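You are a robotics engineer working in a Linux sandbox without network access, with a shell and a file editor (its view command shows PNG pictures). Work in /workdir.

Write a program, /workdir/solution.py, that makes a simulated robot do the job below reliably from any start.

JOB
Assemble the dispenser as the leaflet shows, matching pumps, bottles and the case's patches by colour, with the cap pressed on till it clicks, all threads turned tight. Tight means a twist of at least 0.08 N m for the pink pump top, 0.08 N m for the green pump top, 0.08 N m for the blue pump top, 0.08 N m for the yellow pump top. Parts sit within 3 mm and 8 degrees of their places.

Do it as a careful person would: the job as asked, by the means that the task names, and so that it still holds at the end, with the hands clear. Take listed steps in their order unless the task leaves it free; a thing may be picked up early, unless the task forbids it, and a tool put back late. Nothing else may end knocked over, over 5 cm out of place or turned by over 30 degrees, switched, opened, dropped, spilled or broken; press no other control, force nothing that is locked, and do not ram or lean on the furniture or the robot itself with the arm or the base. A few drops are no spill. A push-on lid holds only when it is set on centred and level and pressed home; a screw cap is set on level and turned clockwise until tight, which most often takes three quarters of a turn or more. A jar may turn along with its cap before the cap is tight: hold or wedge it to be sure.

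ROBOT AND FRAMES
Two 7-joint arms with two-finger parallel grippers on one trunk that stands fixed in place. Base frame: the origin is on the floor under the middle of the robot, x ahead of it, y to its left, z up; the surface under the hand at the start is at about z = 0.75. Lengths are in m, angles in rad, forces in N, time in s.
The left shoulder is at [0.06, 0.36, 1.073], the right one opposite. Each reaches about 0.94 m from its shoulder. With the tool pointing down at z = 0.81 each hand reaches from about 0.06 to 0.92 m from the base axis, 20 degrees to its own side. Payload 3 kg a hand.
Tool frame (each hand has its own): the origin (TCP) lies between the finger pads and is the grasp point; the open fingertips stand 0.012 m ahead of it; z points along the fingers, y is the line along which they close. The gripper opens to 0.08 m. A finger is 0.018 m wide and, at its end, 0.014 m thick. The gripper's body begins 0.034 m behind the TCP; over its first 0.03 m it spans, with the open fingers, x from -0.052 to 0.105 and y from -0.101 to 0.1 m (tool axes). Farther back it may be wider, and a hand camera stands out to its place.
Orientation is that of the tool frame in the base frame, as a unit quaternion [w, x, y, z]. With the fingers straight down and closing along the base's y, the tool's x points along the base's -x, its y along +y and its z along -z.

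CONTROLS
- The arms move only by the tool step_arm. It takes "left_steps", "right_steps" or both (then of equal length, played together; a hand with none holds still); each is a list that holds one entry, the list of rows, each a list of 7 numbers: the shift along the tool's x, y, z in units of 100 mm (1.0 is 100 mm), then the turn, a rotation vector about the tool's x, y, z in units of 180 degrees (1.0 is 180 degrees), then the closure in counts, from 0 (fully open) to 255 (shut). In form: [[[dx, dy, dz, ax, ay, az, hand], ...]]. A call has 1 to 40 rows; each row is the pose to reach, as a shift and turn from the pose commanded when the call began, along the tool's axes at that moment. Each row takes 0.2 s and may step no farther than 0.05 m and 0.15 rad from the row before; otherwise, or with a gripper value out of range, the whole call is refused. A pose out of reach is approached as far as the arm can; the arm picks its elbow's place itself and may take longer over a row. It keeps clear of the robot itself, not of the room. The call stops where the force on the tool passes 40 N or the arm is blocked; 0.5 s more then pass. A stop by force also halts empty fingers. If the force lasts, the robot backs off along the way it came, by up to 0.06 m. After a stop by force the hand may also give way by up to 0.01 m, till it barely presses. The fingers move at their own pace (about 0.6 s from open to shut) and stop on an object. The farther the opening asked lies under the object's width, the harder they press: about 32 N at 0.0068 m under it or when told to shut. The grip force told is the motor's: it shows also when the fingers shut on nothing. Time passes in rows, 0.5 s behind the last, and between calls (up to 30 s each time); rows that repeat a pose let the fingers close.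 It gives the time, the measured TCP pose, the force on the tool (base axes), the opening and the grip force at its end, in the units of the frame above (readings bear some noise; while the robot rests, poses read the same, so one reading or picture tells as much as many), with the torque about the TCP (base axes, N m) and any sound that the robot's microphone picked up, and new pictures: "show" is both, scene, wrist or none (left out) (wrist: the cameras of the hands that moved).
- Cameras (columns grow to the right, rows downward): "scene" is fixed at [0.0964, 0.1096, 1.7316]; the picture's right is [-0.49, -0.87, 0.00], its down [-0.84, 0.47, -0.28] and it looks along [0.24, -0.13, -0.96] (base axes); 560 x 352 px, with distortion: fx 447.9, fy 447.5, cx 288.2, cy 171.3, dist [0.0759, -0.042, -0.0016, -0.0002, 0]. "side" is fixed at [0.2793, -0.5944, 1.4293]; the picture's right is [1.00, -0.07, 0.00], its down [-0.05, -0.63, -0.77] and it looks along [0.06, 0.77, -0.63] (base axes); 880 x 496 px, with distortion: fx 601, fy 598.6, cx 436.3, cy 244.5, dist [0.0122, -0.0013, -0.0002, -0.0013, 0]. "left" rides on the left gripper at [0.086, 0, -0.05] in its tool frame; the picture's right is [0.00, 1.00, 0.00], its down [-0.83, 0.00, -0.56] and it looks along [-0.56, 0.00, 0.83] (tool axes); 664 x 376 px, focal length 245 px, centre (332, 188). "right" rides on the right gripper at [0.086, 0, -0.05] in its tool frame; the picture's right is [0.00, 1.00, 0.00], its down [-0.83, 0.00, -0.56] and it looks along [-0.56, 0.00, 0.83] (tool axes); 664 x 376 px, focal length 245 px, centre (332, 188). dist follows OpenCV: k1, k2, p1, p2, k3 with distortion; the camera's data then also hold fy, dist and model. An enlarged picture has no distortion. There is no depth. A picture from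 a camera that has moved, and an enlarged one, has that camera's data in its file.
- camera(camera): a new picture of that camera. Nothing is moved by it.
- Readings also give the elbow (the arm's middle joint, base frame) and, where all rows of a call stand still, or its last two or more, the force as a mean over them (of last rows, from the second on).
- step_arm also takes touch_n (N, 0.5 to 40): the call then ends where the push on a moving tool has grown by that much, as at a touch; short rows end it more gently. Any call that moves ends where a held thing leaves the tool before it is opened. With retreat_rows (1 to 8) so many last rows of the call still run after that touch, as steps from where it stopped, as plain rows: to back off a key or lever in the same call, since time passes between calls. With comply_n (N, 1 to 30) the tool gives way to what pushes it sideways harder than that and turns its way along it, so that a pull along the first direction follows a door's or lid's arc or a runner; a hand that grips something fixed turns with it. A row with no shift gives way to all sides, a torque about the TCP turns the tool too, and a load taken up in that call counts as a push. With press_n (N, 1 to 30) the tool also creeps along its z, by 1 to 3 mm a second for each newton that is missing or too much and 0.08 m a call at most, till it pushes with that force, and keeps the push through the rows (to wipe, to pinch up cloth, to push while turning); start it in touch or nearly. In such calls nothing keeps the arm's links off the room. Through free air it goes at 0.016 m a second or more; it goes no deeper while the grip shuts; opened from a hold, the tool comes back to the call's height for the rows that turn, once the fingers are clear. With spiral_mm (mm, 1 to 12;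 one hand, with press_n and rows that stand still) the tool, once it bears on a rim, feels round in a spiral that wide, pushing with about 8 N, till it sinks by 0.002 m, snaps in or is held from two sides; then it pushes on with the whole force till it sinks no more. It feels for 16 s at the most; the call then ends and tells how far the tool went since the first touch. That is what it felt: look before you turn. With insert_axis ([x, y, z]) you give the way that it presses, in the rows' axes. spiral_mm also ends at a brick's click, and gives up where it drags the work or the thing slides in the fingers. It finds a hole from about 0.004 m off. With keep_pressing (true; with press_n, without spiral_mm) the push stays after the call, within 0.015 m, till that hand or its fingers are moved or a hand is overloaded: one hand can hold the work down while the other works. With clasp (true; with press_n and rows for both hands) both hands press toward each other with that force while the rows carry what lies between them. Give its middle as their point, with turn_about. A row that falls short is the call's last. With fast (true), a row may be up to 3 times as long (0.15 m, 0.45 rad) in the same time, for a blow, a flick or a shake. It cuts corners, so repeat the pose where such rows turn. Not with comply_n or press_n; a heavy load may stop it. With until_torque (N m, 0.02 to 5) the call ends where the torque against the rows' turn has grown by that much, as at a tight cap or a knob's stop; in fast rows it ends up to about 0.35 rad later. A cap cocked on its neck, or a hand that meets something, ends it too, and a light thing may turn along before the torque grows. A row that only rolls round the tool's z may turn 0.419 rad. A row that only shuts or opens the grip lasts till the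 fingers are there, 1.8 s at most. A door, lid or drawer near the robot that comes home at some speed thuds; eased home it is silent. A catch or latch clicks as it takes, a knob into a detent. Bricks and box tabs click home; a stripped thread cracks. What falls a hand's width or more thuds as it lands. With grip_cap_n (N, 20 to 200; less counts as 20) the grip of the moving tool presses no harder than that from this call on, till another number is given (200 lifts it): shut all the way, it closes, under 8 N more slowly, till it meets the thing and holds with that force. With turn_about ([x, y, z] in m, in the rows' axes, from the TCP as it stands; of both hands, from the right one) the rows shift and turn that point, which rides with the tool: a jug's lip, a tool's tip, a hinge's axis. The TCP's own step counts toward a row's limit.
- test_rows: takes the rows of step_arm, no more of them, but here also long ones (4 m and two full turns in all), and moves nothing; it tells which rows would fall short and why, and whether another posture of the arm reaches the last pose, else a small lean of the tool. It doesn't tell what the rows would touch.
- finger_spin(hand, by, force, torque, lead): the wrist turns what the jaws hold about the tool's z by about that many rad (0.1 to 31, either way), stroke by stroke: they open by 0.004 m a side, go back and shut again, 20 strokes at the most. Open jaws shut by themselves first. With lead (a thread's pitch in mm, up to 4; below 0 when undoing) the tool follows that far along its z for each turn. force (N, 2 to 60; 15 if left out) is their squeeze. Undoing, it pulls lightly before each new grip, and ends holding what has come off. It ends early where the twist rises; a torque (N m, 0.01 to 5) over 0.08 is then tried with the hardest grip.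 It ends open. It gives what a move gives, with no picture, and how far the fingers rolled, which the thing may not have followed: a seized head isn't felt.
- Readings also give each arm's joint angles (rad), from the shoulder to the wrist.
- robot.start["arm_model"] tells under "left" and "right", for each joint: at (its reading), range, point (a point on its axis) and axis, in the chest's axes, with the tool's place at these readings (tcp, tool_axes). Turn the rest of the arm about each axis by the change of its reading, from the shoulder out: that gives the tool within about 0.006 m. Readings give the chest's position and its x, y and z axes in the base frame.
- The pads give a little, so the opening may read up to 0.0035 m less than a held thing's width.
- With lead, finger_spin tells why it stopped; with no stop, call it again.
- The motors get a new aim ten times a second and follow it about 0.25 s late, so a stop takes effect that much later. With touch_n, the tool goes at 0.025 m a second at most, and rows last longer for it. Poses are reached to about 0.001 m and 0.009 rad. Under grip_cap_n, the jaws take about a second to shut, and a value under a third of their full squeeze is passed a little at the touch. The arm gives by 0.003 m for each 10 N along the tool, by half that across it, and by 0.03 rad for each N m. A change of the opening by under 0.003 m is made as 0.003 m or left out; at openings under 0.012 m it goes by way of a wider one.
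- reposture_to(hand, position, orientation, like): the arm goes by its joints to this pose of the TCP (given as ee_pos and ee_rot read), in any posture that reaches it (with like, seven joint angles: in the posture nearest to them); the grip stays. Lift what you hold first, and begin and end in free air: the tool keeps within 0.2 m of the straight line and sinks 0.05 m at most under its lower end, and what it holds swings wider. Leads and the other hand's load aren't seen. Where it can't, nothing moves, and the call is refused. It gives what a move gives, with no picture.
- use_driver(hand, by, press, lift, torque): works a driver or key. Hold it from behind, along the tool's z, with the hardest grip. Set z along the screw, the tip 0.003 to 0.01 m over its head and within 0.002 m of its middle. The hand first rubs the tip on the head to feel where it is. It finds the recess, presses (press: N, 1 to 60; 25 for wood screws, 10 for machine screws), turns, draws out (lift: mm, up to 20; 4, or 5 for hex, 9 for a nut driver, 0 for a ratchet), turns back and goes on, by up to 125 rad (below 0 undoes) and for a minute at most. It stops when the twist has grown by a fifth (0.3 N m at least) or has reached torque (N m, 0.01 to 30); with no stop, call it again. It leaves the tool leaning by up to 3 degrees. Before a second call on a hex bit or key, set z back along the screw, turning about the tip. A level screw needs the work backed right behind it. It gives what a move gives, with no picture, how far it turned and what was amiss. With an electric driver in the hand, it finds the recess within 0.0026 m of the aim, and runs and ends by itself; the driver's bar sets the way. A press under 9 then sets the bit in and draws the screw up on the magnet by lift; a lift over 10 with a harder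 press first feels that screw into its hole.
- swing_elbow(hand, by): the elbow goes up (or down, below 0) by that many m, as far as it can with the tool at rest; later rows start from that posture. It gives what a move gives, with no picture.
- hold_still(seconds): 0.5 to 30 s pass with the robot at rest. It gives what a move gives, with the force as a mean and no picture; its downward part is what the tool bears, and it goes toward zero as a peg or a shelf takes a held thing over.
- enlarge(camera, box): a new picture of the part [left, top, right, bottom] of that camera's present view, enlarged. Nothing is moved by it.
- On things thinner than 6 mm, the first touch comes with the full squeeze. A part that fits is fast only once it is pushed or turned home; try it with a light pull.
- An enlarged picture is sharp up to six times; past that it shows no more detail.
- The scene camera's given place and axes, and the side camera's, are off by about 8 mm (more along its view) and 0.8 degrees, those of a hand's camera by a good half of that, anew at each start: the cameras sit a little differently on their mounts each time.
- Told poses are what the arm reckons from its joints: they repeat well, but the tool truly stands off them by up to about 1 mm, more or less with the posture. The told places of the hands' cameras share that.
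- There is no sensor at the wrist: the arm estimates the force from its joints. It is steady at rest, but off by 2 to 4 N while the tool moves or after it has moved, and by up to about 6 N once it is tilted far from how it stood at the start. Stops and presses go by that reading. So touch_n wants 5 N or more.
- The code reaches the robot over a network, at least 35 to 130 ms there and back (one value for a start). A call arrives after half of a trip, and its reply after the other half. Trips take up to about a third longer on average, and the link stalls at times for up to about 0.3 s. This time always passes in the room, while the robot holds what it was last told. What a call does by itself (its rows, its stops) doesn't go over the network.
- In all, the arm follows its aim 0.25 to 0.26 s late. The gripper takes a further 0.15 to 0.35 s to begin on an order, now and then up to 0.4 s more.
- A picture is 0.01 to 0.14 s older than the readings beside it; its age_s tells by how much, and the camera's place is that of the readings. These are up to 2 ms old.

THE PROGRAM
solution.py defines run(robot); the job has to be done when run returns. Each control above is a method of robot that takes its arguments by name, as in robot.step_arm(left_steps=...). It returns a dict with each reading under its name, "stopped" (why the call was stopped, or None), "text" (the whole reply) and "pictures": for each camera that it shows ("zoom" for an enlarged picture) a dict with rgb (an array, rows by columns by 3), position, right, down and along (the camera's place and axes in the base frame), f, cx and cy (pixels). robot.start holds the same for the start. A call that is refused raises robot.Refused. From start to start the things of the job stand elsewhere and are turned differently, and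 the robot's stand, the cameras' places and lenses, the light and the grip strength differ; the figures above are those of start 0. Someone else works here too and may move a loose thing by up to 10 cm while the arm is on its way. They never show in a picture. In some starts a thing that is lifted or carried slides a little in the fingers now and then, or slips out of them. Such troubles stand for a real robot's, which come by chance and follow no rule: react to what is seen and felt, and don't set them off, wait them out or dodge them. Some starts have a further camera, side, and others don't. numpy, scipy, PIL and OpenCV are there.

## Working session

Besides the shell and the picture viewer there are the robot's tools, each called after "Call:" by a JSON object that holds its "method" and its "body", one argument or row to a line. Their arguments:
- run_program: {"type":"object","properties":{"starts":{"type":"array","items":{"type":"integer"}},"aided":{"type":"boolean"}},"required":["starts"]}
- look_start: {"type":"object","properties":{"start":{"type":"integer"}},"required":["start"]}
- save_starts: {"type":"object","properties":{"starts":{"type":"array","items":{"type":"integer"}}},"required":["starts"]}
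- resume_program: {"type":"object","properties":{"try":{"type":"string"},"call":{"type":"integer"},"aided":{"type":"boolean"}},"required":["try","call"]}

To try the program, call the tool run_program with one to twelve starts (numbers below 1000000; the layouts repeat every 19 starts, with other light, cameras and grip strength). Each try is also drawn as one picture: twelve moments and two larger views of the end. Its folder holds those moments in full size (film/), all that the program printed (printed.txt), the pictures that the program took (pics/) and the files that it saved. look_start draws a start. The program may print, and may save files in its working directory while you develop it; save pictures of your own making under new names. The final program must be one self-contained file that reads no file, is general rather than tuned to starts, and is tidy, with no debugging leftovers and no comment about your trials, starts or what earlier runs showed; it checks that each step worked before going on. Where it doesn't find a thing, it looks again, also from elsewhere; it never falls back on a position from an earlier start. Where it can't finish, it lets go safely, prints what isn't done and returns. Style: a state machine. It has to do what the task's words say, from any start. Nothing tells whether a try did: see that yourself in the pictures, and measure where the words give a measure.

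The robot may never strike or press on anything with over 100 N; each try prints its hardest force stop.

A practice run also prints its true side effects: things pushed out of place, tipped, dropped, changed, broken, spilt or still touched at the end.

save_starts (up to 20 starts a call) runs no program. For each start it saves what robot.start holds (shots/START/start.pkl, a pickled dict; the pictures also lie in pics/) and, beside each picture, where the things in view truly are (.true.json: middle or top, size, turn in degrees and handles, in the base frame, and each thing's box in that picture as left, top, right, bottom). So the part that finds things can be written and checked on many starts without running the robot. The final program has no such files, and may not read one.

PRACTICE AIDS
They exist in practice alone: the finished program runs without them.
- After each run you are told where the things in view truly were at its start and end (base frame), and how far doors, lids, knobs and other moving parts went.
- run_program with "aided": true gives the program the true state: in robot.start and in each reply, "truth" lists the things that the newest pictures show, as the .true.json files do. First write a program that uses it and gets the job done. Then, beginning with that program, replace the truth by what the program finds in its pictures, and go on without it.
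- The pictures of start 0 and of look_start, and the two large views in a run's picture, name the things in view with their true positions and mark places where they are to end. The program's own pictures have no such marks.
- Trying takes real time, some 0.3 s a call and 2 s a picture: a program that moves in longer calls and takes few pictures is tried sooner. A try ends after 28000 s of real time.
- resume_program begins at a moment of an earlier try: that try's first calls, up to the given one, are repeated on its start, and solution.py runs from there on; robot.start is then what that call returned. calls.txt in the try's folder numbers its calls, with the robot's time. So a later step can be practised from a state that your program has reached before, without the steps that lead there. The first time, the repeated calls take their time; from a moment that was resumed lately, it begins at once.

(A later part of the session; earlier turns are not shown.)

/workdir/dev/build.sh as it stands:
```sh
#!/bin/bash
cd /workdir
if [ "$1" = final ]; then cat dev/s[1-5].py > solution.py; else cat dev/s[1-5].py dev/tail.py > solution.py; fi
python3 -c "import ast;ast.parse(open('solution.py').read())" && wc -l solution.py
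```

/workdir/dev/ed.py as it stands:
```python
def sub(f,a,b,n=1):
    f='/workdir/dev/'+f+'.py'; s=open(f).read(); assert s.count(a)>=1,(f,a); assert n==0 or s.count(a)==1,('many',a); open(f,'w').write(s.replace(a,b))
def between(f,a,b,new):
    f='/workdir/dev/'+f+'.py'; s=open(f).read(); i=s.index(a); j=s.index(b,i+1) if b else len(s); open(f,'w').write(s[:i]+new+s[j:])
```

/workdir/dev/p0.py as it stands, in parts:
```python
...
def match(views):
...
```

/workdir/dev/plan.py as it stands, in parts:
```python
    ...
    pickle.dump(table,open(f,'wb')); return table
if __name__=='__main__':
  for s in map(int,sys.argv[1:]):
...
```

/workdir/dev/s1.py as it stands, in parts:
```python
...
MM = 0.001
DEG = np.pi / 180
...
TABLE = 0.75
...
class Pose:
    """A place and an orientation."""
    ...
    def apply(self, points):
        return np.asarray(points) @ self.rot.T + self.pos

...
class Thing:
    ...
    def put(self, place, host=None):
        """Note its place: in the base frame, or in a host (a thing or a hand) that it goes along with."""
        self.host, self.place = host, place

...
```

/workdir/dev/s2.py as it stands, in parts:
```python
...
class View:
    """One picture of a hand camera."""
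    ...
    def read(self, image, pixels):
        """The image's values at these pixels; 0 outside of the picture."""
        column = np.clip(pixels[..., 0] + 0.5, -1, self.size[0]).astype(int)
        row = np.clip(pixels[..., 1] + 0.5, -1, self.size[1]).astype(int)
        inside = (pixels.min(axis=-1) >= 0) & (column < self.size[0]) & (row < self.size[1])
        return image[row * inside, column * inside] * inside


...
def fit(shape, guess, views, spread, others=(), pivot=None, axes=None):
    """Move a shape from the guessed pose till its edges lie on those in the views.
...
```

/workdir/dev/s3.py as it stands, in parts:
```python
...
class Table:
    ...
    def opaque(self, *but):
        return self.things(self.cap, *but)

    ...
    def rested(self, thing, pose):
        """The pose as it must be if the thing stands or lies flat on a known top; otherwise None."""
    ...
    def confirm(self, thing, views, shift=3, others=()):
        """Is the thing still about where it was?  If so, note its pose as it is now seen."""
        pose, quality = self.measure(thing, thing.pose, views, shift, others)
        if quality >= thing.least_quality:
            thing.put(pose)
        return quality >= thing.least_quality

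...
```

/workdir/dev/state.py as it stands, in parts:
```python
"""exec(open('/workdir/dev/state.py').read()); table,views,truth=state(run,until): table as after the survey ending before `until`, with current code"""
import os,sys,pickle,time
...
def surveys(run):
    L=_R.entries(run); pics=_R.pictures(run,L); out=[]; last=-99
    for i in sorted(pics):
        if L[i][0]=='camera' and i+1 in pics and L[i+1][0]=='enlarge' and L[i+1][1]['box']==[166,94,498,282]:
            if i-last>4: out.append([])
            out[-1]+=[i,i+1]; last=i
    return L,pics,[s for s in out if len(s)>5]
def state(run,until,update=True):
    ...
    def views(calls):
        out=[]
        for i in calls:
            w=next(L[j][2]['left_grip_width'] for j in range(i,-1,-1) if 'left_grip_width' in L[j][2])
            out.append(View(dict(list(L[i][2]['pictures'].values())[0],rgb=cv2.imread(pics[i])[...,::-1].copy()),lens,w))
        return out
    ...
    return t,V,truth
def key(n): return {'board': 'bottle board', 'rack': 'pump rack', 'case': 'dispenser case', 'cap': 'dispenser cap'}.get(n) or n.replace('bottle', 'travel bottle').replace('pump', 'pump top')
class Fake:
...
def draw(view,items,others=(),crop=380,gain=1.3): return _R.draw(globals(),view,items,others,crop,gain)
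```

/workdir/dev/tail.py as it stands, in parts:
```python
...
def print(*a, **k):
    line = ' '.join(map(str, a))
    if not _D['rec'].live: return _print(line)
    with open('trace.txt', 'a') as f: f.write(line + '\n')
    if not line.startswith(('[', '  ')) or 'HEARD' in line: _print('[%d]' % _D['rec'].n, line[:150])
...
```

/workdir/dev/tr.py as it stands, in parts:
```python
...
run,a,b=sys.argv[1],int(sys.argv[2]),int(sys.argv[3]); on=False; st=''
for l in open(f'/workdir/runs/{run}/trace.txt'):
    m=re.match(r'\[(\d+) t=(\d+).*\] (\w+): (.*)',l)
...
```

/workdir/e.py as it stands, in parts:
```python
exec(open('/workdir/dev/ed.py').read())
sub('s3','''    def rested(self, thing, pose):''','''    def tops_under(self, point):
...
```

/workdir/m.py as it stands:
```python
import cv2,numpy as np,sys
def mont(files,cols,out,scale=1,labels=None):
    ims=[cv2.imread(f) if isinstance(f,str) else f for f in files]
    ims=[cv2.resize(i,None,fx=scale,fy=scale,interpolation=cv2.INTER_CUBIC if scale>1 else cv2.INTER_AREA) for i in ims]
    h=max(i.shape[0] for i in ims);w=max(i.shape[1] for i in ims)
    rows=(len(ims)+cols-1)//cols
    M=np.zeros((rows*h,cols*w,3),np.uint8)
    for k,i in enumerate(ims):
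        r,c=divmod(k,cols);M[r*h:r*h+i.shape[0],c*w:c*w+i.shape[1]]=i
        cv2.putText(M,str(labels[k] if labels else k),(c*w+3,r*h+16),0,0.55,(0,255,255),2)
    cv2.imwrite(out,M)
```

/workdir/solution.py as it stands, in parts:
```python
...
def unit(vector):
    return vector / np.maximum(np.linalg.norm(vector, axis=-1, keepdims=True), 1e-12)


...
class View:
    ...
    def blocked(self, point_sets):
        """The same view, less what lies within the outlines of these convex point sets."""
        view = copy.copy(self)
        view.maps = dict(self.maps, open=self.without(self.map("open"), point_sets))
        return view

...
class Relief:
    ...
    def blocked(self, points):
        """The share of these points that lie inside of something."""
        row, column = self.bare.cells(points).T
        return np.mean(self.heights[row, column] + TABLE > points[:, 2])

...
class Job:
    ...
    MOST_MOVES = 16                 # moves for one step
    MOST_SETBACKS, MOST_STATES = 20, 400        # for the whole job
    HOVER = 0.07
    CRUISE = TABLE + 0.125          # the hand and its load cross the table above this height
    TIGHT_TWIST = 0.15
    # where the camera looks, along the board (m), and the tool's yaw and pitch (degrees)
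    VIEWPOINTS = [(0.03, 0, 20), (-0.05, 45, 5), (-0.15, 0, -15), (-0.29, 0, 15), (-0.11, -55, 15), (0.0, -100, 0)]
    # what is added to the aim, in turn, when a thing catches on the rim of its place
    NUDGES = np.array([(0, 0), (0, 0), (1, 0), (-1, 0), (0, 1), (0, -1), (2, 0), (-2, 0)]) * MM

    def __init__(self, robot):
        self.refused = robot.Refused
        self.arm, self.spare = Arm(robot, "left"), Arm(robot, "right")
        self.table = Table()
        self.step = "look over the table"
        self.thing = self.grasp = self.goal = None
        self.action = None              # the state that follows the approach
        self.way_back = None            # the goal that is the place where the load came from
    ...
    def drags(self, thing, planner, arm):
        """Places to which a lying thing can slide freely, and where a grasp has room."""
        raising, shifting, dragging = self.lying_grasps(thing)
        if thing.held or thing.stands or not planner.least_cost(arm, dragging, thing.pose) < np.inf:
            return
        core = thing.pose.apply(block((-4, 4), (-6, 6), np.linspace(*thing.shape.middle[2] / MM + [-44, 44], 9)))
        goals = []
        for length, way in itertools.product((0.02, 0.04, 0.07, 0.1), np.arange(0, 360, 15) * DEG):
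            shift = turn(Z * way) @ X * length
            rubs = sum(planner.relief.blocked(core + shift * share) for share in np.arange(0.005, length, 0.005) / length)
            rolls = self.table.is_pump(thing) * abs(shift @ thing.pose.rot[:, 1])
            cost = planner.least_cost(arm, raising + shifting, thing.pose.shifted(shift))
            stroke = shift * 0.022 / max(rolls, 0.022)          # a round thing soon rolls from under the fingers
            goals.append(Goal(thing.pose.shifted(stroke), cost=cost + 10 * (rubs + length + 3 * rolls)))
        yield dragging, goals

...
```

```bash
cd /workdir; export OMP_NUM_THREADS=1 OPENBLAS_NUM_THREADS=1; rm -f /tmp/state_*.pkl; cat > t11.py <<'E'
exec(open('/workdir/dev/state.py').read())
import re
def capviews(run):
    T=open(f'/workdir/runs/{run}/trace.txt').read().split('\n')
    k=[k for k,l in enumerate(T) if 'approach: move the cap' in l][0]
    a=int(re.match(r'\[(\d+)',T[k])[1]); b=int(re.match(r'\[(\d+)',next(l for l in T[k+1:] if l.startswith('[')))[1])
    L,pics,S=surveys(run)
    t,V,truth=state(run,S[0][-1],update=False); lens=V[0].lens
    calls=[i for i in pics if a<i<=b]; out=[]
    for i in calls:
        w=next(L[j][2]['left_grip_width'] for j in range(i,-1,-1) if 'left_grip_width' in L[j][2])
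        out.append(View(dict(list(L[i][2]['pictures'].values())[0],rgb=cv2.imread(pics[i])[...,::-1].copy()),lens,w))
    for n,k,e in L[:b+1]:
        if not isinstance(e,str):
            for x in e.get('truth') or []: truth[x['name']]=x
    for x in list(t.bottles.values())+list(t.pumps.values()): x.put(None)
    return t,out,truth
if __name__=='__main__':
  for run in sys.argv[1:]:
    t,V,truth=capviews(run); c=truth['dispenser cap']['centre']; cap=t.cap
    E=lambda p:'%s t%.1f'%(((p.apply(Z*0.0345)-c)/MM).round(1),p.tilt/DEG)
    s=run+' survey '+E(cap.pose)
    for n in (1,2):
        g=cap.pose; fr=fit(cap.shape,g,V[:n],(3,3,1.5,3,3,3*MM/0.029/DEG),t.opaque(cap),g.apply(cap.shape.middle))
        r=t.rested(cap,fr[0]); s+=' | free %s q%.2f'%(E(fr[0]),fr[1])
        if r is not None:
            rr=fit(cap.shape,r,V[:n],(3,3,0,0,0,3*MM/0.029/DEG),t.opaque(cap),r.apply(cap.shape.middle)); s+=' rest %s q%.2f'%(E(rr[0]),rr[1])
        t.confirm(cap,V[:n])
    print(re.sub(r'\s+',' ',s),flush=True)
E
(timeout 560 python3 t11.py 024_start219 024_start215 022_start139 024_start211 020_start102 020_start104 022_start132 > o1.txt 2>&1 &  timeout 560 python3 t11.py 020_start108 022_start143 024_start217 024_start212 024_start221 022_start136 020_start105 > o2.txt 2>&1; wait); cat o1.txt o2.txt
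```

```text
024_start219 survey [ 0.9 -1.3 0.5] t0.0 | free [ 1.8 0.2 -1.7] t1.6 q0.79 rest [-0.6 -0.2 0.5] t0.0 q0.61 | free [ 2. 0.4 -1.8] t1.8 q0.73 rest [-0.7 0.4 0.5] t0.0 q0.58
024_start215 survey [ 9. -4.3 0.5] t0.0 | free [ 2.2 1. -3.1] t0.5 q0.86 rest [2. 1.1 0.5] t0.0 q0.50 | free [ 2.3 1. -3.4] t0.4 q0.81 rest [1.7 1. 0.5] t0.0 q0.47
022_start139 survey [ 0.4 -0.5 0.5] t0.0 | free [-0.5 -0.8 -1.9] t0.2 q0.92 rest [-0.5 -1. 0.5] t0.0 q0.52 | free [-0.3 -0.6 -2. ] t0.4 q0.84 rest [-0.5 -0.7 0.5] t0.0 q0.55
024_start211 survey [-0. -1.3 0.5] t0.0 | free [ 0.7 -0.1 -0.9] t0.3 q0.88 rest [-0.4 -0.2 0.5] t0.0 q0.70 | free [ 0.8 0. -1. ] t0.3 q0.87 rest [-0.6 -0.4 0.5] t0.0 q0.63
020_start102 survey [ 1.6 -1.4 -0.4] t14.5 | free [ 3.6 -1.1 -2.8] t14.1 q0.78 | free [ 2.7 -1.2 -1.6] t14.5 q0.73
020_start104 survey [ 0.9 -0.1 0.5] t0.0 | free [ 1.4 -1. -0.5] t1.4 q0.80 rest [ 0.6 -1.6 0.5] t0.0 q0.79 | free [ 1.2 -1.4 -0.1] t0.6 q0.84 rest [ 0.6 -1.6 0.5] t0.0 q0.78
022_start132 survey [0.6 0.5 0.5] t0.0 | free [ 0.8 0.7 -1.2] t0.8 q0.77 rest [0.1 0.8 0.5] t0.0 q0.59 | free [ 0.5 0.9 -0.7] t0.1 q0.76 rest [-0.3 1.3 0.5] t0.0 q0.61
020_start108 survey [-0.7 0.8 0.5] t0.0 | free [-8.5 -0.9 5.4] t0.4 q0.90 | free [-8.7 -0.8 5.8] t0.5 q0.92
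022_start143 survey [-0.3 -1. 0.5] t0.0 | free [ 0.9 0.3 -0.9] t0.2 q0.80 rest [-0.1 0. 0.5] t0.0 q0.63 | free [ 0.6 0.3 -0.6] t0.6 q0.82 rest [-0.1 0.1 0.5] t0.0 q0.62
024_start217 survey [-0.3 0.1 0.5] t0.0 | free [-0.6 -0.8 -0.6] t0.9 q0.90 rest [-1.2 -0.2 0.5] t0.0 q0.78 | free [-0.8 -0.7 -0.2] t0.1 q0.86 rest [-1.2 -0.3 0.5] t0.0 q0.78
024_start212 survey [ 2.3 -3.6 0.5] t0.0 | free [-0.4 -0. -0.6] t0.5 q0.86 rest [-1.3 0.2 0.5] t0.0 q0.77 | free [-0.6 -0. -0.3] t0.1 q0.87 rest [-1.2 0.1 0.5] t0.0 q0.78
024_start221 survey [ 2.2 -2.6 -1.9] t14.5 | free [ 1.5 0. -1. ] t13.3 q0.91 | free [ 1.4 0.3 -0.7] t13.6 q0.86
022_start136 survey [ 0.7 -1.9 0.5] t0.0 | free [ 0. -1.1 -0.4] t0.1 q0.89 rest [-0.6 -0.9 0.5] t0.0 q0.78 | free [-0. -1. -0.3] t0.4 q0.89 rest [-0.6 -0.9 0.5] t0.0 q0.77
020_start105 survey [-0.9 -0.3 0.5] t0.0 | free [-0.5 0.3 -0.6] t0.4 q0.75 rest [-1.4 -0. 0.5] t0.0 q0.66 | free [-0.8 0.3 0. ] t0.7 q0.75 rest [-1.2 0.1 0.5] t0.0 q0.69
```

```bash
cd /workdir; export OMP_NUM_THREADS=1 OPENBLAS_NUM_THREADS=1; cat > t12.py <<'E'
exec(open('/workdir/t11.py').read().split("if __name__")[0])
ims=[];names=[]
for run in sys.argv[1:]:
    t,V,truth=capviews(run); c=truth['dispenser cap']['centre']; cap=t.cap
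    g=cap.pose; fr=fit(cap.shape,g,V[:1],(3,3,1.5,3,3,3*MM/0.029/DEG),t.opaque(cap),g.apply(cap.shape.middle))
    tp=Pose([c[0],c[1],TABLE],g.rot)
    ims+=[draw(V[0],[(cap.shape,fr[0])],crop=460),draw(V[0],[(cap.shape,tp)],crop=460)]; names+=[run+' free',run+' true']
    print(run,len(V),V[0].lens.error.pos/MM,Rotation.from_matrix(V[0].lens.error.rot).as_rotvec()/DEG)
mont(ims,2,'/workdir/v1.png',1,names)
E
python3 t12.py 020_start108 024_start215 024_start219; grep -n "def cap_shape" -A22 dev/s1.py
```

```text
020_start108 2 [-1.1788  2.397  -3.0049] [-0.0088 -0.1727  0.1208]
024_start215 2 [-1.9632 -0.6997  8.4788] [-0.4189  0.1186  0.1846]
024_start219 2 [ 0.0958  1.9781 -5.9449] [ 0.4825 -0.248  -0.0354]
264:def cap_shape():
265-    return Shape([Solid("plain", square(28.9, 0, 4.5), square(28.9, 69, 4.5))],
266-                 [Mark("plain", square(28.9, 69, 4.5))])
267-
268-
269-def board_shape():
270-    solids = [Solid("wood", block((-80, 80), (-110, 110), (0, 12)))]
271-    marks = []
272-    for socket in SOCKETS:
273-        middle = socket * [1, 1, 0]
274-        solids.append(Solid(None, square(15.3, 12, 4) + middle, square(15.3, 25.7, 4) + middle))
275-        marks += [Mark("plain", square(15.5, 26, 4) + middle),
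276-                  Mark("light", square(12.6, 25.8, 2) + middle, sign=-1)]
277-    around = np.vstack([block((-92, 92), (-90, -30, 30, 90), [6]),
278-                        block((-60, 0, 60), (-122, 122), [6])])
279-    return Shape(solids, marks, [("wood", 1, block((-70, -25, 25, 70), range(-100, 101, 50), [12]), None),
280-                                 ("wood", -1, around, None)])
281-
282-
283-def rack_shape():
284-    around = np.vstack([block((-64, 64), (-90, -30, 30, 90), [5]), block((-30, 30), (-130, 130), [5]),
285-                        block([0], (-130, 130), [88])])
286-    return Shape([Solid("wood", block((-50, 50), (-115, 115), (0, 10))),
```

View /workdir/v1.png

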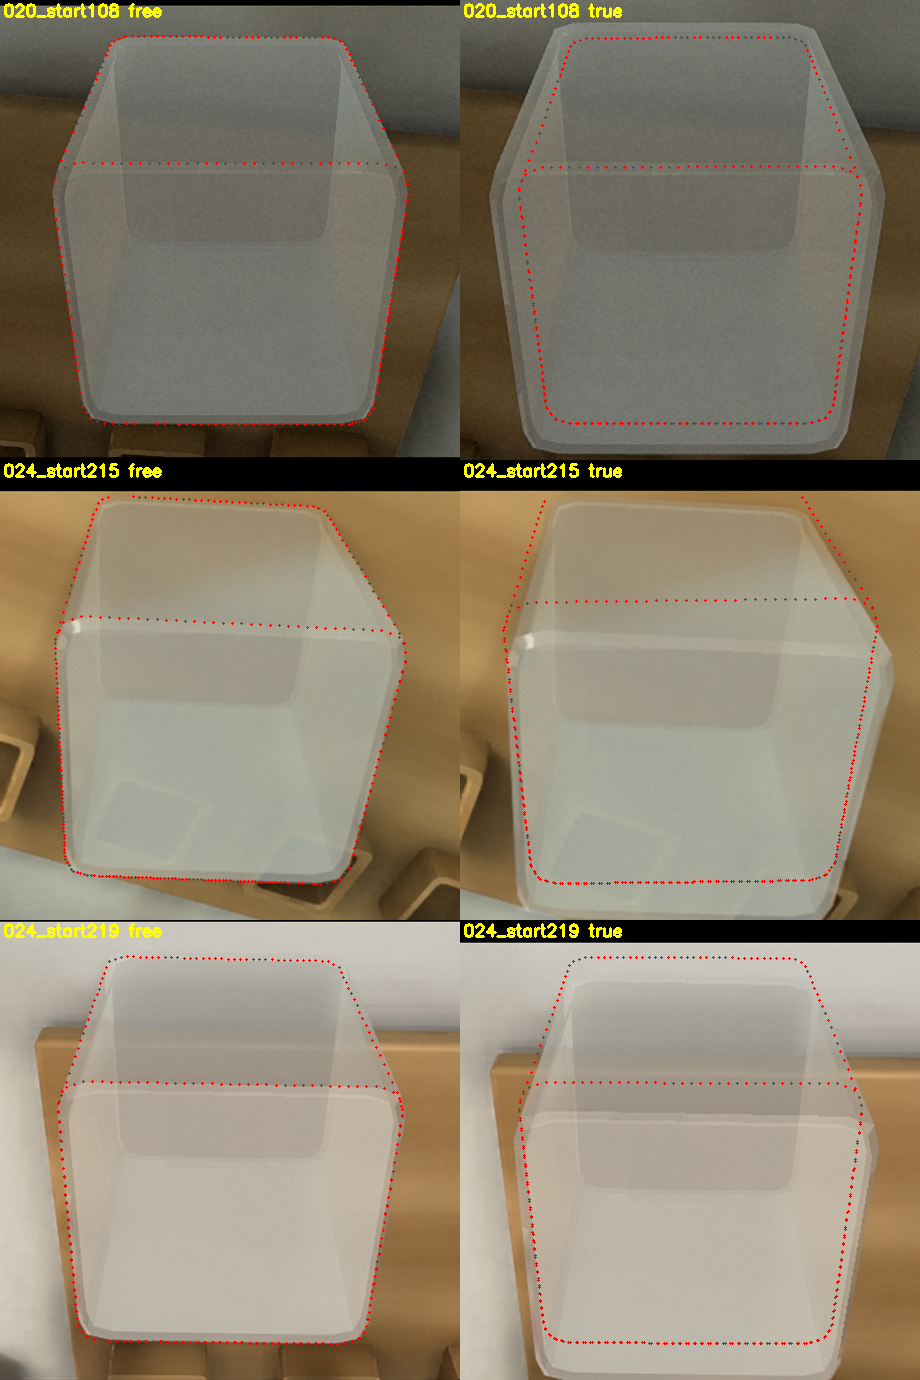

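```bash
cd /workdir; grep -c change_arms runs/020_start108/trace.txt runs/024_start215/trace.txt runs/024_start219/trace.txt; grep -n "change_arms" runs/020_start108/trace.txt; for s in 024_start215 024_start219; do echo $s; grep -A3 "approach: move" runs/$s/trace.txt | grep measure | sed 's/  */ /g' | awk 'NR%2==0' | cut -c1-140; done
```

```text
runs/020_start108/trace.txt:1
runs/024_start215/trace.txt:0
runs/024_start219/trace.txt:0
247:[276 t=562 r=940] change_arms: move the cap to the case
024_start215
 measure yellow pump q 0.77 moved [-0.1 -0. 0. ] [ 0.7129 -0.2158 0.838 ] y-6 t0.0 ERR [2.9 0.2 0.5] yaw 0 tilt 0
 measure yellow bottle q 0.92 moved [-0.1 0. 0.1] [0.7179 0.207 0.7591] y92 t1.2 ERR [ 0.6 1.6 -2.4] yaw -1 tilt 0
 measure blue pump q 0.77 moved [ 1.7 -1.2 -2.4] [ 0.7233 -0.109 0.8356] y-6 t0.2 ERR [ 2.3 -0. -1.9] yaw 0 tilt 0
 measure blue bottle q 0.79 moved [-0.1 -0. 0. ] [0.7268 0.1003 0.762 ] y-175 t0.0 ERR [-0.2 1.3 0.5] yaw 1 tilt 0
 measure pink pump q 0.85 moved [ 1.1 -0.8 -1.1] [ 0.7179 -0.1623 0.8369] y-6 t0.6 ERR [ 2.1 -0.4 -0.6] yaw 0 tilt 0
 measure pink bottle q 0.85 moved [0.1 0.2 0. ] [0.7217 0.1535 0.762 ] y-88 t0.0 ERR [-0.3 1.5 0.5] yaw -0 tilt 0
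 measure green bottle q 0.93 moved [ 0.1 -0.1 -0.3] [0.6714 0.3112 0.7593] y94 t90.4 ERR [ 1. -0.4 -3. ] yaw 35 tilt 90
 measure green pump q 0.79 moved [ 1.1 -1.1 -1.4] [ 0.7073 -0.2708 0.8366] y-6 t2.2 ERR [ 1.8 -0.3 -0.9] yaw 0 tilt 0
 measure green bottle q 0.87 moved [ 0.2 -0. 0.2] [0.7131 0.2598 0.7591] y90 t0.7 ERR [ 0.5 -0.5 -2.4] yaw -1 tilt 0
 measure cap q 0.81 moved [ 0. 0. -0.3] [0.6534 0.1433 0.7581] y21 t0.4 ERR [ 2.3 1. -3.4] yaw -0 tilt 0
024_start219
 measure yellow pump q 0.89 moved [ 0.1 -0.1 0. ] [ 0.3788 -0.264 0.838 ] y2 t0.0 ERR [0.8 1. 0.5] yaw -1 tilt 0
 measure yellow bottle q 0.96 moved [0.1 0.1 0. ] [0.3731 0.1779 0.762 ] y-82 t0.0 ERR [0.1 0.9 0.5] yaw -0 tilt 0
 measure blue pump q 0.91 moved [ 0.1 -0.1 0. ] [ 0.3742 -0.1562 0.838 ] y2 t0.0 ERR [1.2 0.8 0.5] yaw -1 tilt 0
 measure blue bottle q 0.91 moved [ 0. -0.1 0. ] [0.3881 0.071 0.762 ] y-83 t0.0 ERR [1.1 1. 0.5] yaw -1 tilt 0
 measure pink pump q 0.91 moved [0.1 0.1 0. ] [ 0.3765 -0.2102 0.838 ] y2 t0.0 ERR [1.5 0.8 0.5] yaw -1 tilt 0
 measure pink bottle q 0.95 moved [ 0.1 -0.1 0. ] [0.3813 0.1243 0.762 ] y-83 t0.0 ERR [1.3 0.3 0.5] yaw 0 tilt 0
 measure green bottle q 0.93 moved [-0.2 -0.1 0. ] [0.4145 0.259 0.7614] y16 t90.0 ERR [ 0.3 -0. -0.6] yaw -20 tilt 90
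 measure green bottle q 0.98 moved [-0.1 0.1 0. ] [0.3337 0.4347 0.7614] y0 t90.0 ERR [ 0.2 0.7 -0.6] yaw 0 tilt 90
 measure green pump q 0.76 moved [-0. -0. 0.] [ 0.3812 -0.3189 0.838 ] y2 t0.0 ERR [1.2 0.1 0.5] yaw -1 tilt 0
 measure green bottle q 0.97 moved [0.1 0.1 0. ] [0.3658 0.2314 0.762 ] y3 t0.0 ERR [-0.2 0.4 0.5] yaw -1 tilt 0
 measure cap q 0.73 moved [ 0.3 0.2 -0.1] [0.2751 0.0742 0.7597] y7 t1.8 ERR [ 2. 0.4 -1.8] yaw 0 tilt 0
```

```bash
cd /workdir; python3 - <<'E'
exec(open('/workdir/dev/ed.py').read())
sub('s5',"""    NUDGES = np.array([(0, 0), (0, 0), (1, 0), (-1, 0), (0, 1), (0, -1), (2, 0), (-2, 0)]) * MM
""","""    NUDGES = np.array([(0, 0), (0, 0), (1, 0), (-1, 0), (2, 0), (-2, 0), (0, 1), (0, -1),
                       (3, 0), (-3, 0), (1.5, 1), (1.5, -1), (-1.5, 1), (-1.5, -1)]) * MM
""")
E
dev/build.sh final; cp solution.py dev/final_v2.py; awk 'length>120' solution.py | wc -l; awk 'length>120{print FILENAME": "FNR": "length}' solution.py; python3 -m pyflakes solution.py 2>&1 | head; cat dev/s4.py
```

```text
2100 solution.py
1
solution.py: 1807: 122
python3.13: No module named pyflakes


# ---------------------------------------------------------------------------- the arms

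class Setback(Exception):
    """A step did not work out."""


class Arm:
    """One arm with its hand and camera."""

    OPEN = 0.08
    UPPER_ARM, FOREARM, FOREARM_DIP = 0.3266, 0.3928, 12.1 * DEG
    HAND_LENGTH, HAND_OFFSET = 0.207, 0.088         # from the wrist to the tool, along and across it
    ROLL_RANGE = 2.68                               # either way from the middle of the last joint's range

    def __init__(self, robot, name):
        self.robot, self.name, self.lens = robot, name, Lens()
        side = 1 if name == "left" else -1
        self.shoulder = np.array([0.06, 0.36 * side, 1.073])
        self.roll_middle = -45 * DEG * side
        self.rest = Pose([0.36, 0.36 * side, 1.42], pointing_down())
        self.ready = Pose([0.45, 0.15 * side, 1.18], pointing_down())
        self.reading, self.correction, self.asked_opening, self.heard = robot.start, Pose(), self.OPEN, []

    def call(self, control, **arguments):
        reply = getattr(self.robot, control)(**arguments)
        if self.name + "_ee_pos" in reply:
            self.reading = reply
        if reply.get("heard"):
            self.heard.append(str(reply["heard"]))
        return reply

    @property
    def told(self):
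        w, x, y, z = self.reading[self.name + "_ee_rot"]
        return Pose(self.reading[self.name + "_ee_pos"], Rotation.from_quat([x, y, z, w]).as_matrix())

    @property
    def pose(self):
        """The tool's pose, in agreement with the camera's place in the latest picture."""
        return self.told @ self.correction

    @property
    def opening(self):
        return self.reading[self.name + "_grip_width"]

    def yaw(self, pose):
        """The tool's yaw, counted on through the wrist's range."""
        middle = heading(pose.pos - self.shoulder) + self.roll_middle
        return middle + wrap(heading(pose.rot[:, 1]) - 90 * DEG - middle)

    def posture(self, pose):
        """With the elbow up and the tool at that pose: the wrist's place, and the angles
        by which the tool points off the forearm's line, inward and aside."""
        forearm = outward = unit((pose.pos - self.shoulder) * [1, 1, 0])
        for _ in range(4):
            offset = forearm + 0.7 * outward
            offset = unit(offset - (offset @ pose.axis) * pose.axis)
            wrist = pose.pos - self.HAND_LENGTH * pose.axis - self.HAND_OFFSET * offset
            out = wrist - self.shoulder
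            reach, outward = np.linalg.norm(out), unit(out * [1, 1, 0])
            cosine = (self.FOREARM ** 2 + reach ** 2 - self.UPPER_ARM ** 2) / (2 * self.FOREARM * reach)
            slope = np.arcsin(out[2] / reach) - np.arccos(np.clip(cosine, -1, 1)) - self.FOREARM_DIP
            forearm = outward * np.cos(slope) + Z * np.sin(slope)
        inward = wrap(slope - np.arctan2(pose.axis[2], pose.axis @ outward))
        return wrist, inward, np.arcsin(pose.axis[1] * outward[0] - pose.axis[0] * outward[1])

    def bulk(self, pose):
        """Points on the hand's body and under the wrist, with the tool at that pose."""
        return np.vstack([pose.apply(HAND_POINTS), self.posture(pose)[0] + block((-60, 0, 60), (-60, 0, 60), [-60])])

    def strain(self, pose):
        """A cost for how awkward the tool's pose is; infinite where it is out of reach."""
        if pose.axis[2] > -np.cos(54 * DEG) or abs(pose.rot[2, 1]) > 0.4:
            return np.inf
        wrist, inward, aside = self.posture(pose)
        reach, span = np.linalg.norm(wrist - self.shoulder), np.linalg.norm((wrist - self.shoulder)[:2])
        yaw = self.yaw(pose)
        roll = abs(yaw - heading(pose.pos - self.shoulder) - self.roll_middle)
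        if span < 0.21 or reach > 0.716 or inward < -0.6 or roll > self.ROLL_RANGE:
            return np.inf
        return (40 * max(0, reach - 0.67) + 25 * max(0, 0.28 - span) + 3 * max(0, 0.2 - inward)
                + 0.8 * abs(aside) + 0.1 * abs(yaw) + max(0, roll - 2.3))

    def path(self, start, end, step=0.04, angle=0.13):
        """Poses on the straight way to the end, turning the way round that the wrist can."""
        first, last = self.yaw(start), self.yaw(end)
        lean = turn(-Z * first) @ start.rot
        bend = turn_vector(turn(-Z * last) @ end.rot @ lean.T)
        count = np.ceil(max(np.linalg.norm(end.pos - start.pos) / step,
                            (abs(last - first) + np.linalg.norm(bend)) / angle, 1e-6))
        return [Pose(start.pos + (end.pos - start.pos) * t,
                     turn(Z * (first + (last - first) * t)) @ turn(bend * t) @ lean)
                for t in np.arange(1, count + 1) / count]

    def rows(self, poses):
        """The poses as rows; their turns count on past half a turn."""
        here, rows, last = self.pose.inverse(), [], np.zeros(3)
        for local in (here @ pose for pose in poses):
            short = turn_vector(local.rot)
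            last = min(short, short - 2 * np.pi * unit(short), key=lambda way: np.linalg.norm(way - last))
            rows.append([*map(float, local.pos * 10), *map(float, last / np.pi), self.closure])
        return rows

    def play(self, rows, **options):
        return self.call("step_arm", **{self.name + "_steps": [rows]}, **options)["stopped"]

    def follow(self, poses, **options):
        """Go through the poses, one row each, as far as the arm can.  Returns what stopped it, or None."""
        while poses:
            rows = list(itertools.takewhile(lambda row: np.linalg.norm(row[3:6]) < 0.9, self.rows(poses[:40])))
            if not rows or np.linalg.norm(rows[0][:3]) > 0.5 or np.linalg.norm(rows[0][3:6]) > 0.15 / np.pi:
                break
            stopped = self.play(rows, **options)
            if stopped:
                return stopped
            poses = poses[len(rows):]
        return None

    def go(self, *targets, step=0.04, tolerance=8 * MM):
        """Move in straight lines through free air, pausing at each target."""
        poses = []
        for start, end in zip((self.pose, *targets), targets):
            poses += self.path(start, end, step) + [end]
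        stopped = self.follow(poses)
        if stopped:
            raise Setback(f"the {self.name} arm was stopped: {stopped}")
        if np.linalg.norm(self.pose.apply(Z * 0.05) - targets[-1].apply(Z * 0.05)) > tolerance:
            raise Setback(f"the {self.name} arm fell short")

    def settle(self, target, tolerance):
        """Go to the target and correct what remains across the table, as far as the arm can."""
        self.go(target, step=0.02)
        for _ in range(3):
            miss = self.pose.pos - target.pos
            if np.linalg.norm(miss[:2]) < tolerance:
                break
            self.go(target.shifted(0.3 * miss))

    def feel(self, target, force=6, step=4 * MM):
        """Move slowly till the target or a touch."""
        return self.follow(self.path(self.pose, target, step), touch_n=force)

    def lower(self, target, slack):
        """Feel the way to the target; a first touch may be a false one.  Did it get that near?"""
        for force in (6, 8):
            self.feel(target, force)
            if self.pose.pos[2] - target.pos[2] < slack:
                return True
        return False

    def reaches(self, *targets):
        """Would the arm get through these poses, from where it is?"""
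        poses = []
        for start, end in zip((self.pose, *targets), targets):
            poses += self.path(start, end, 0.4, 0.8)
        reply = self.call("test_rows", **{self.name + "_steps": [self.rows(poses[:40])]})
        return not reply.get(self.name + " hand would fall short")

    @property
    def wound_up(self):
        """Has the upper arm drifted far round its own axis?"""
        return abs(self.reading[self.name + "_joint angles"][2]) > 1.1

    def unwind(self):
        """Go to the ready pose, in the posture that the arm had at first.  Begin high over everything."""
        x, y, z, w = map(float, Rotation.from_matrix(self.ready.rot).as_quat())
        stopped = self.call("reposture_to", hand=self.name, position=self.ready.pos.tolist(), orientation=[w, x, y, z],
                            like=self.robot.start[self.name + "_joint angles"])["stopped"]
        if stopped:
            raise Setback(f"the {self.name} arm was stopped: {stopped}")

    @property
    def closure(self):
        return int(np.clip(round(255 * (1 - self.asked_opening / self.OPEN)), 0, 255))

    def open_to(self, opening):
        self.asked_opening = opening
        self.play([[0, 0, 0, 0, 0, 0, self.closure]])

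    def look(self, points=None, share=1.0):
        """A picture of that share of the camera's field or, given points, of the part that shows them."""
        middle = PICTURE_SIZE / 2
        if points is not None:
            local = (self.pose @ CAMERA @ self.lens.error).inverse().apply(points)
            pixels = np.clip(local[:, :2] / np.maximum(local[:, 2:], MM) * FOCAL + middle, 0, PICTURE_SIZE)
            low, high = pixels.min(axis=0) - 10, pixels.max(axis=0) + 10
            middle, share = (low + high) / 2, max(((high - low) / PICTURE_SIZE).max(), 0.2)
        if share > 0.9:
            picture = self.call("camera", camera=self.name)["pictures"][self.name]
        else:
            half = PICTURE_SIZE / 2 * share
            middle = np.clip(middle, half, PICTURE_SIZE - half)
            box = [int(round(value)) for value in (*(middle - half), *(middle + half))]
            picture = self.call("enlarge", camera=self.name, box=box)["pictures"]["zoom"]
        view = View(picture, self.lens, self.opening)
        self.correction = self.told.inverse() @ view.tool
        return view

    @staticmethod
    def viewpoint(point, yaw, pitch, height):
        """The tool's pose, at that height, from which the camera looks straight at the point."""
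        rot = pointing_down(yaw * DEG, pitch * DEG)
        along, offset = rot @ CAMERA.axis, rot @ CAMERA.pos
        return Pose(point + along * (height + offset[2] - point[2]) / along[2] - offset, rot)


# ---------------------------------------------------------------------- grasps and goals

Grasp = namedtuple("Grasp", "cost tool width opening")      # tool: its pose in the thing's frame


def grasp_at(height, yaw, pitch, width, opening, cost=0.0, aside=0.0):
    """A grasp on the thing's axis, or that far aside of it toward the camera; in mm and degrees."""
    place = Z * height - turn(Z * yaw * DEG) @ X * aside
    return Grasp(cost + abs(pitch) / 30, Pose(place * MM, pointing_down(yaw * DEG, pitch * DEG)),
                 width * MM, opening * MM)


def release_opening(grasp):
    """The least opening for letting go.  A nozzle that points at a finger needs more, or it is hooked."""
    nozzle = grasp.width < 20 * MM and abs(grasp.tool.rot[0, 1]) > 0.8
    return min(round(grasp.width + (15 if nozzle else 8) * MM, 3), Arm.OPEN)


def finger_reach(pitch):
    """How far the fingertips' corners reach under the grasp point, in mm."""
    return 11 * np.cos(pitch * DEG) + 9 * np.sin(abs(pitch) * DEG)


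def collar_grasps(collar_height):
    """Grasps on the collar of an upright pump whose lower edge is at that height."""
    askew = {15: 0.6, 30: 0.3, 60: 0.3, 75: 0.6} if collar_height else {}      # a bottle's side would glare
    return [grasp_at(collar_height / MM + 3.2 + finger_reach(pitch), yaw, pitch, 19, 36,
                     abs(aside) / 10 + askew.get(yaw % 90, 0) + max(0, pitch - 20) / 15, aside)
            for yaw in range(0, 360, 15) for pitch in (0, 15, 30, 45, 52, -15, -30, -38, -45)
            for aside in ((0, 5, -5) if collar_height and abs(pitch) < 20 else (0,))]


def body_grasps(pitches):
    return [grasp_at(68, yaw, pitch, 22.6, opening, cost) for yaw in range(0, 360, 90)
            for pitch in pitches for opening, cost in ((40, 0), (31, 0.3))]


def neck_grasps():
    return [grasp_at(92.5, yaw, 0, 14.4, 28, 1.0) for yaw in range(0, 360, 15)]


def screwing_grasp(yaw):
    return grasp_at(PUMP_LOOSE / MM + 14, yaw, 0, 19, 34)


def cap_grasps():
    return [grasp_at(54, yaw, pitch, 57.8, opening, cost + abs(pitch) / 8) for yaw in range(0, 360, 90)
            for pitch in (0, 12, -12) for opening, cost in ((80, 0), (70, 0.5))]


def raising_grasps(height, width, opening):
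    """Slanting grasps on a lying thing, with which the hand can also hold it upright."""
    return [grasp_at(height, 0, -pitch, width, opening, aside=max(0, finger_reach(90 - pitch) + 3.5 - width / 2))
            for pitch in (40, 45, 49, 53)]


def shifting_grasps(heights, width, opening):
    """Grasps from above on a lying or leaning thing, with which it can be laid down flat."""
    grasps = []
    for height, side, slant, higher in itertools.product(heights, (1, -1), range(-44, 45, 11), (0, 2.5)):
        aside = side * (max(0, finger_reach(slant) + 3.5 - width / 2) + higher)
        grasp = grasp_at(height, 90 - 90 * side, side * (slant - 90), width, opening, aside=aside)
        grasps.append(grasp._replace(cost=3 + abs(slant) / 12 + higher))
    return grasps


def rolled(grasps):
    """These grasps on a round thing, also from a little to either side."""
    return [grasp._replace(cost=grasp.cost + abs(roll) / 10, tool=upright((0, 0, 0), roll * DEG) @ grasp.tool)
            for grasp in grasps for roll in (0, 10, -10, 20, -20)]


def dragging_grasps(heights, thickness):
    """Shut fingertips, or their lower edge, set on top of a lying thing."""
    grasps = []
    for height, yaw, pitch in itertools.product(heights, range(0, 360, 15), (0, 10, -10, 20, -20, 30, 38, 45)):
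        rot = lying(0).T @ pointing_down(yaw * DEG, pitch * DEG)
        tip = np.array([-9 * np.sign(pitch), 0, 11.5])
        grasps.append(Grasp(abs(pitch) / 15, Pose(([-thickness / 2, 0, height] - rot @ tip) * MM, rot), 0.0, 0.0))
    return grasps


class Goal:
    """A place for a thing, in a host's frame or, with no host, in the base frame.

    looks: the heights above the place at which the hand stops to look and correct.
    slack: how far short of the place the thing may stop and still count as in."""

    def __init__(self, place, host=None, looks=(20 * MM,), slack=25 * MM, cost=0.0):
        self.place, self.host, self.looks, self.slack, self.cost = place, host, looks, slack, cost

    @property
    def pose(self):
        if self.host is None:
            return self.place
        pose = self.host.pose @ self.place
        return upright(pose.pos, pose.yaw)

    @property
    def mouth(self):
        """Points round the part of the host that takes the thing."""
        points = self.host.points
        return points[np.linalg.norm((points - self.pose.pos)[:, :2], axis=1) < 0.075]


def socket_goal(board, place, cost=0.0):
    return Goal(place, board, (42 * MM,), 6 * MM, cost)


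def cheapest(choices, count):
    return sorted((choice for choice in choices if choice[0] < np.inf), key=lambda choice: choice[0])[:count]


def worst_cost(choices, count):
    """What a further choice has to beat to get among the cheapest that many."""
    return choices[-1][0] if len(choices) == count else np.inf


class Planner:
    """Chooses a grasp and a goal for a thing, such that the hand is clear and the arm at ease."""

    FINGER_COSTS = (np.inf, 1.5, 0.5, 0.1, 0)       # by the number of margins kept
    HAND_COSTS = (np.inf, np.inf, 2.5, 0.7, 0)

    def __init__(self, table, thing):
        self.thing, self.relief = thing, Relief(table, without=thing)

    def cost(self, arm, tool, opening):
        cost = self.FINGER_COSTS[self.relief.level(tool.apply(finger_points(opening)))]
        if cost < np.inf:
            cost += arm.strain(tool)
        if cost < np.inf:
            cost += self.HAND_COSTS[self.relief.level(arm.bulk(tool))]
        return cost

    def least_cost(self, arm, grasps, pose):
        """The cost of the best of these grasps on the thing at that pose."""
        least = np.inf
        for grasp in grasps:
            if grasp.cost < least:
                least = min(least, grasp.cost + self.cost(arm, pose @ grasp.tool, grasp.opening))
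        return least

    def goal_cost(self, arm, grasp, goal):
        tool = goal.pose @ grasp.tool
        cost = goal.cost + self.cost(arm, tool, release_opening(grasp))
        if cost < np.inf and goal.host is not None:
            eye, mouth = tool.apply(CAMERA.pos) + Z * goal.looks[-1], goal.pose.pos + Z * goal.looks[-1]
            cost += 1.0 * (self.relief.lift(eye + (mouth - eye) * np.linspace(0, 0.8, 15)[:, None], 0) > 0)
        return cost

    def choices(self, arm, grasps, goals):
        """The ten best (cost, grasp, goal), the best first, with several grasps among them."""
        picks = [(grasp.cost + (0 if self.thing.held else self.cost(arm, self.thing.pose @ grasp.tool, grasp.opening)),
                  grasp) for grasp in grasps]
        picks = cheapest(picks, len(picks))
        goals = [goal for goal in goals if goal.cost < np.inf]
        best = []
        for cost, grasp in picks:
            if not goals or cost + min(goal.cost for goal in goals) >= worst_cost(best, 10):
                break
            bounds = [cost + goal.cost + arm.strain(goal.pose @ grasp.tool) for goal in goals]
            own, most = [], max(2, 10 // len(picks))
            for bound, goal in sorted(zip(bounds, goals), key=lambda pair: pair[0]):
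                if bound >= min(worst_cost(own, most), worst_cost(best, 10)):
                    break
                own = cheapest(own + [(cost + self.goal_cost(arm, grasp, goal), grasp, goal)], most)
            best = cheapest(best + own, 10)
        return best
```

```bash
cd /workdir; python3 - <<'E'
exec(open('/workdir/dev/ed.py').read())
sub('s5',"""            rubs = sum(planner.relief.blocked(core + shift * share) for share in np.arange(0.005, length, 0.005) / length)
""","""            rubs = sum(planner.relief.blocked(core + unit(shift) * gone) for gone in np.arange(0.005, length, 0.005))
""")
E
dev/build.sh final; cp solution.py dev/final_v2.py; awk 'length>120' solution.py | wc -l; head -40 solution.py; python3 - <<'E'
import ast,re,collections
src=open('/workdir/solution.py').read(); t=ast.parse(src)
names=collections.Counter(re.findall(r'[A-Za-z_]\w*',src))
d=set()
for n in ast.walk(t):
    if isinstance(n,(ast.FunctionDef,ast.ClassDef)): d.add(n.name)
    elif isinstance(n,ast.Name) and isinstance(n.ctx,ast.Store): d.add(n.id)
    elif isinstance(n,ast.Attribute) and isinstance(n.ctx,ast.Store): d.add(n.attr)
    elif isinstance(n,ast.alias): d.add(n.asname or n.name)
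print('used once:',[x for x in d if names[x]<2])
E
```

```text
2100 solution.py
0
"""Assemble the four-bottle pump dispenser.

For each colour, in the leaflet's order, the pump is screwed into its bottle while a
socket of the board holds the bottle, and the bottle is lowered into the case's cell
behind the patches of that colour.  The cap is pressed on last.

The things are found with the hand cameras, by fitting their known shapes to the
pictures.  The job itself is the state machine `Job` at the end of the file.
"""
import copy
import functools
import itertools
from collections import Counter, namedtuple

import cv2
import numpy as np
from scipy.optimize import least_squares
from scipy.spatial import ConvexHull
from scipy.spatial.transform import Rotation

MM = 0.001
DEG = np.pi / 180
X, Y, Z = np.eye(3)
QUARTERS = np.arange(4) * 90 * DEG
TABLE = 0.75
COLOURS = ("yellow", "blue", "pink", "green")       # in the leaflet's order


# ---------------------------------------------------------------------------- geometry

def turn(vector):
    return Rotation.from_rotvec(vector).as_matrix()


def turn_vector(matrix):
    return Rotation.from_matrix(matrix).as_rotvec()


def unit(vector):
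    return vector / np.maximum(np.linalg.norm(vector, axis=-1, keepdims=True), 1e-12)
used once: ['__matmul__']
```

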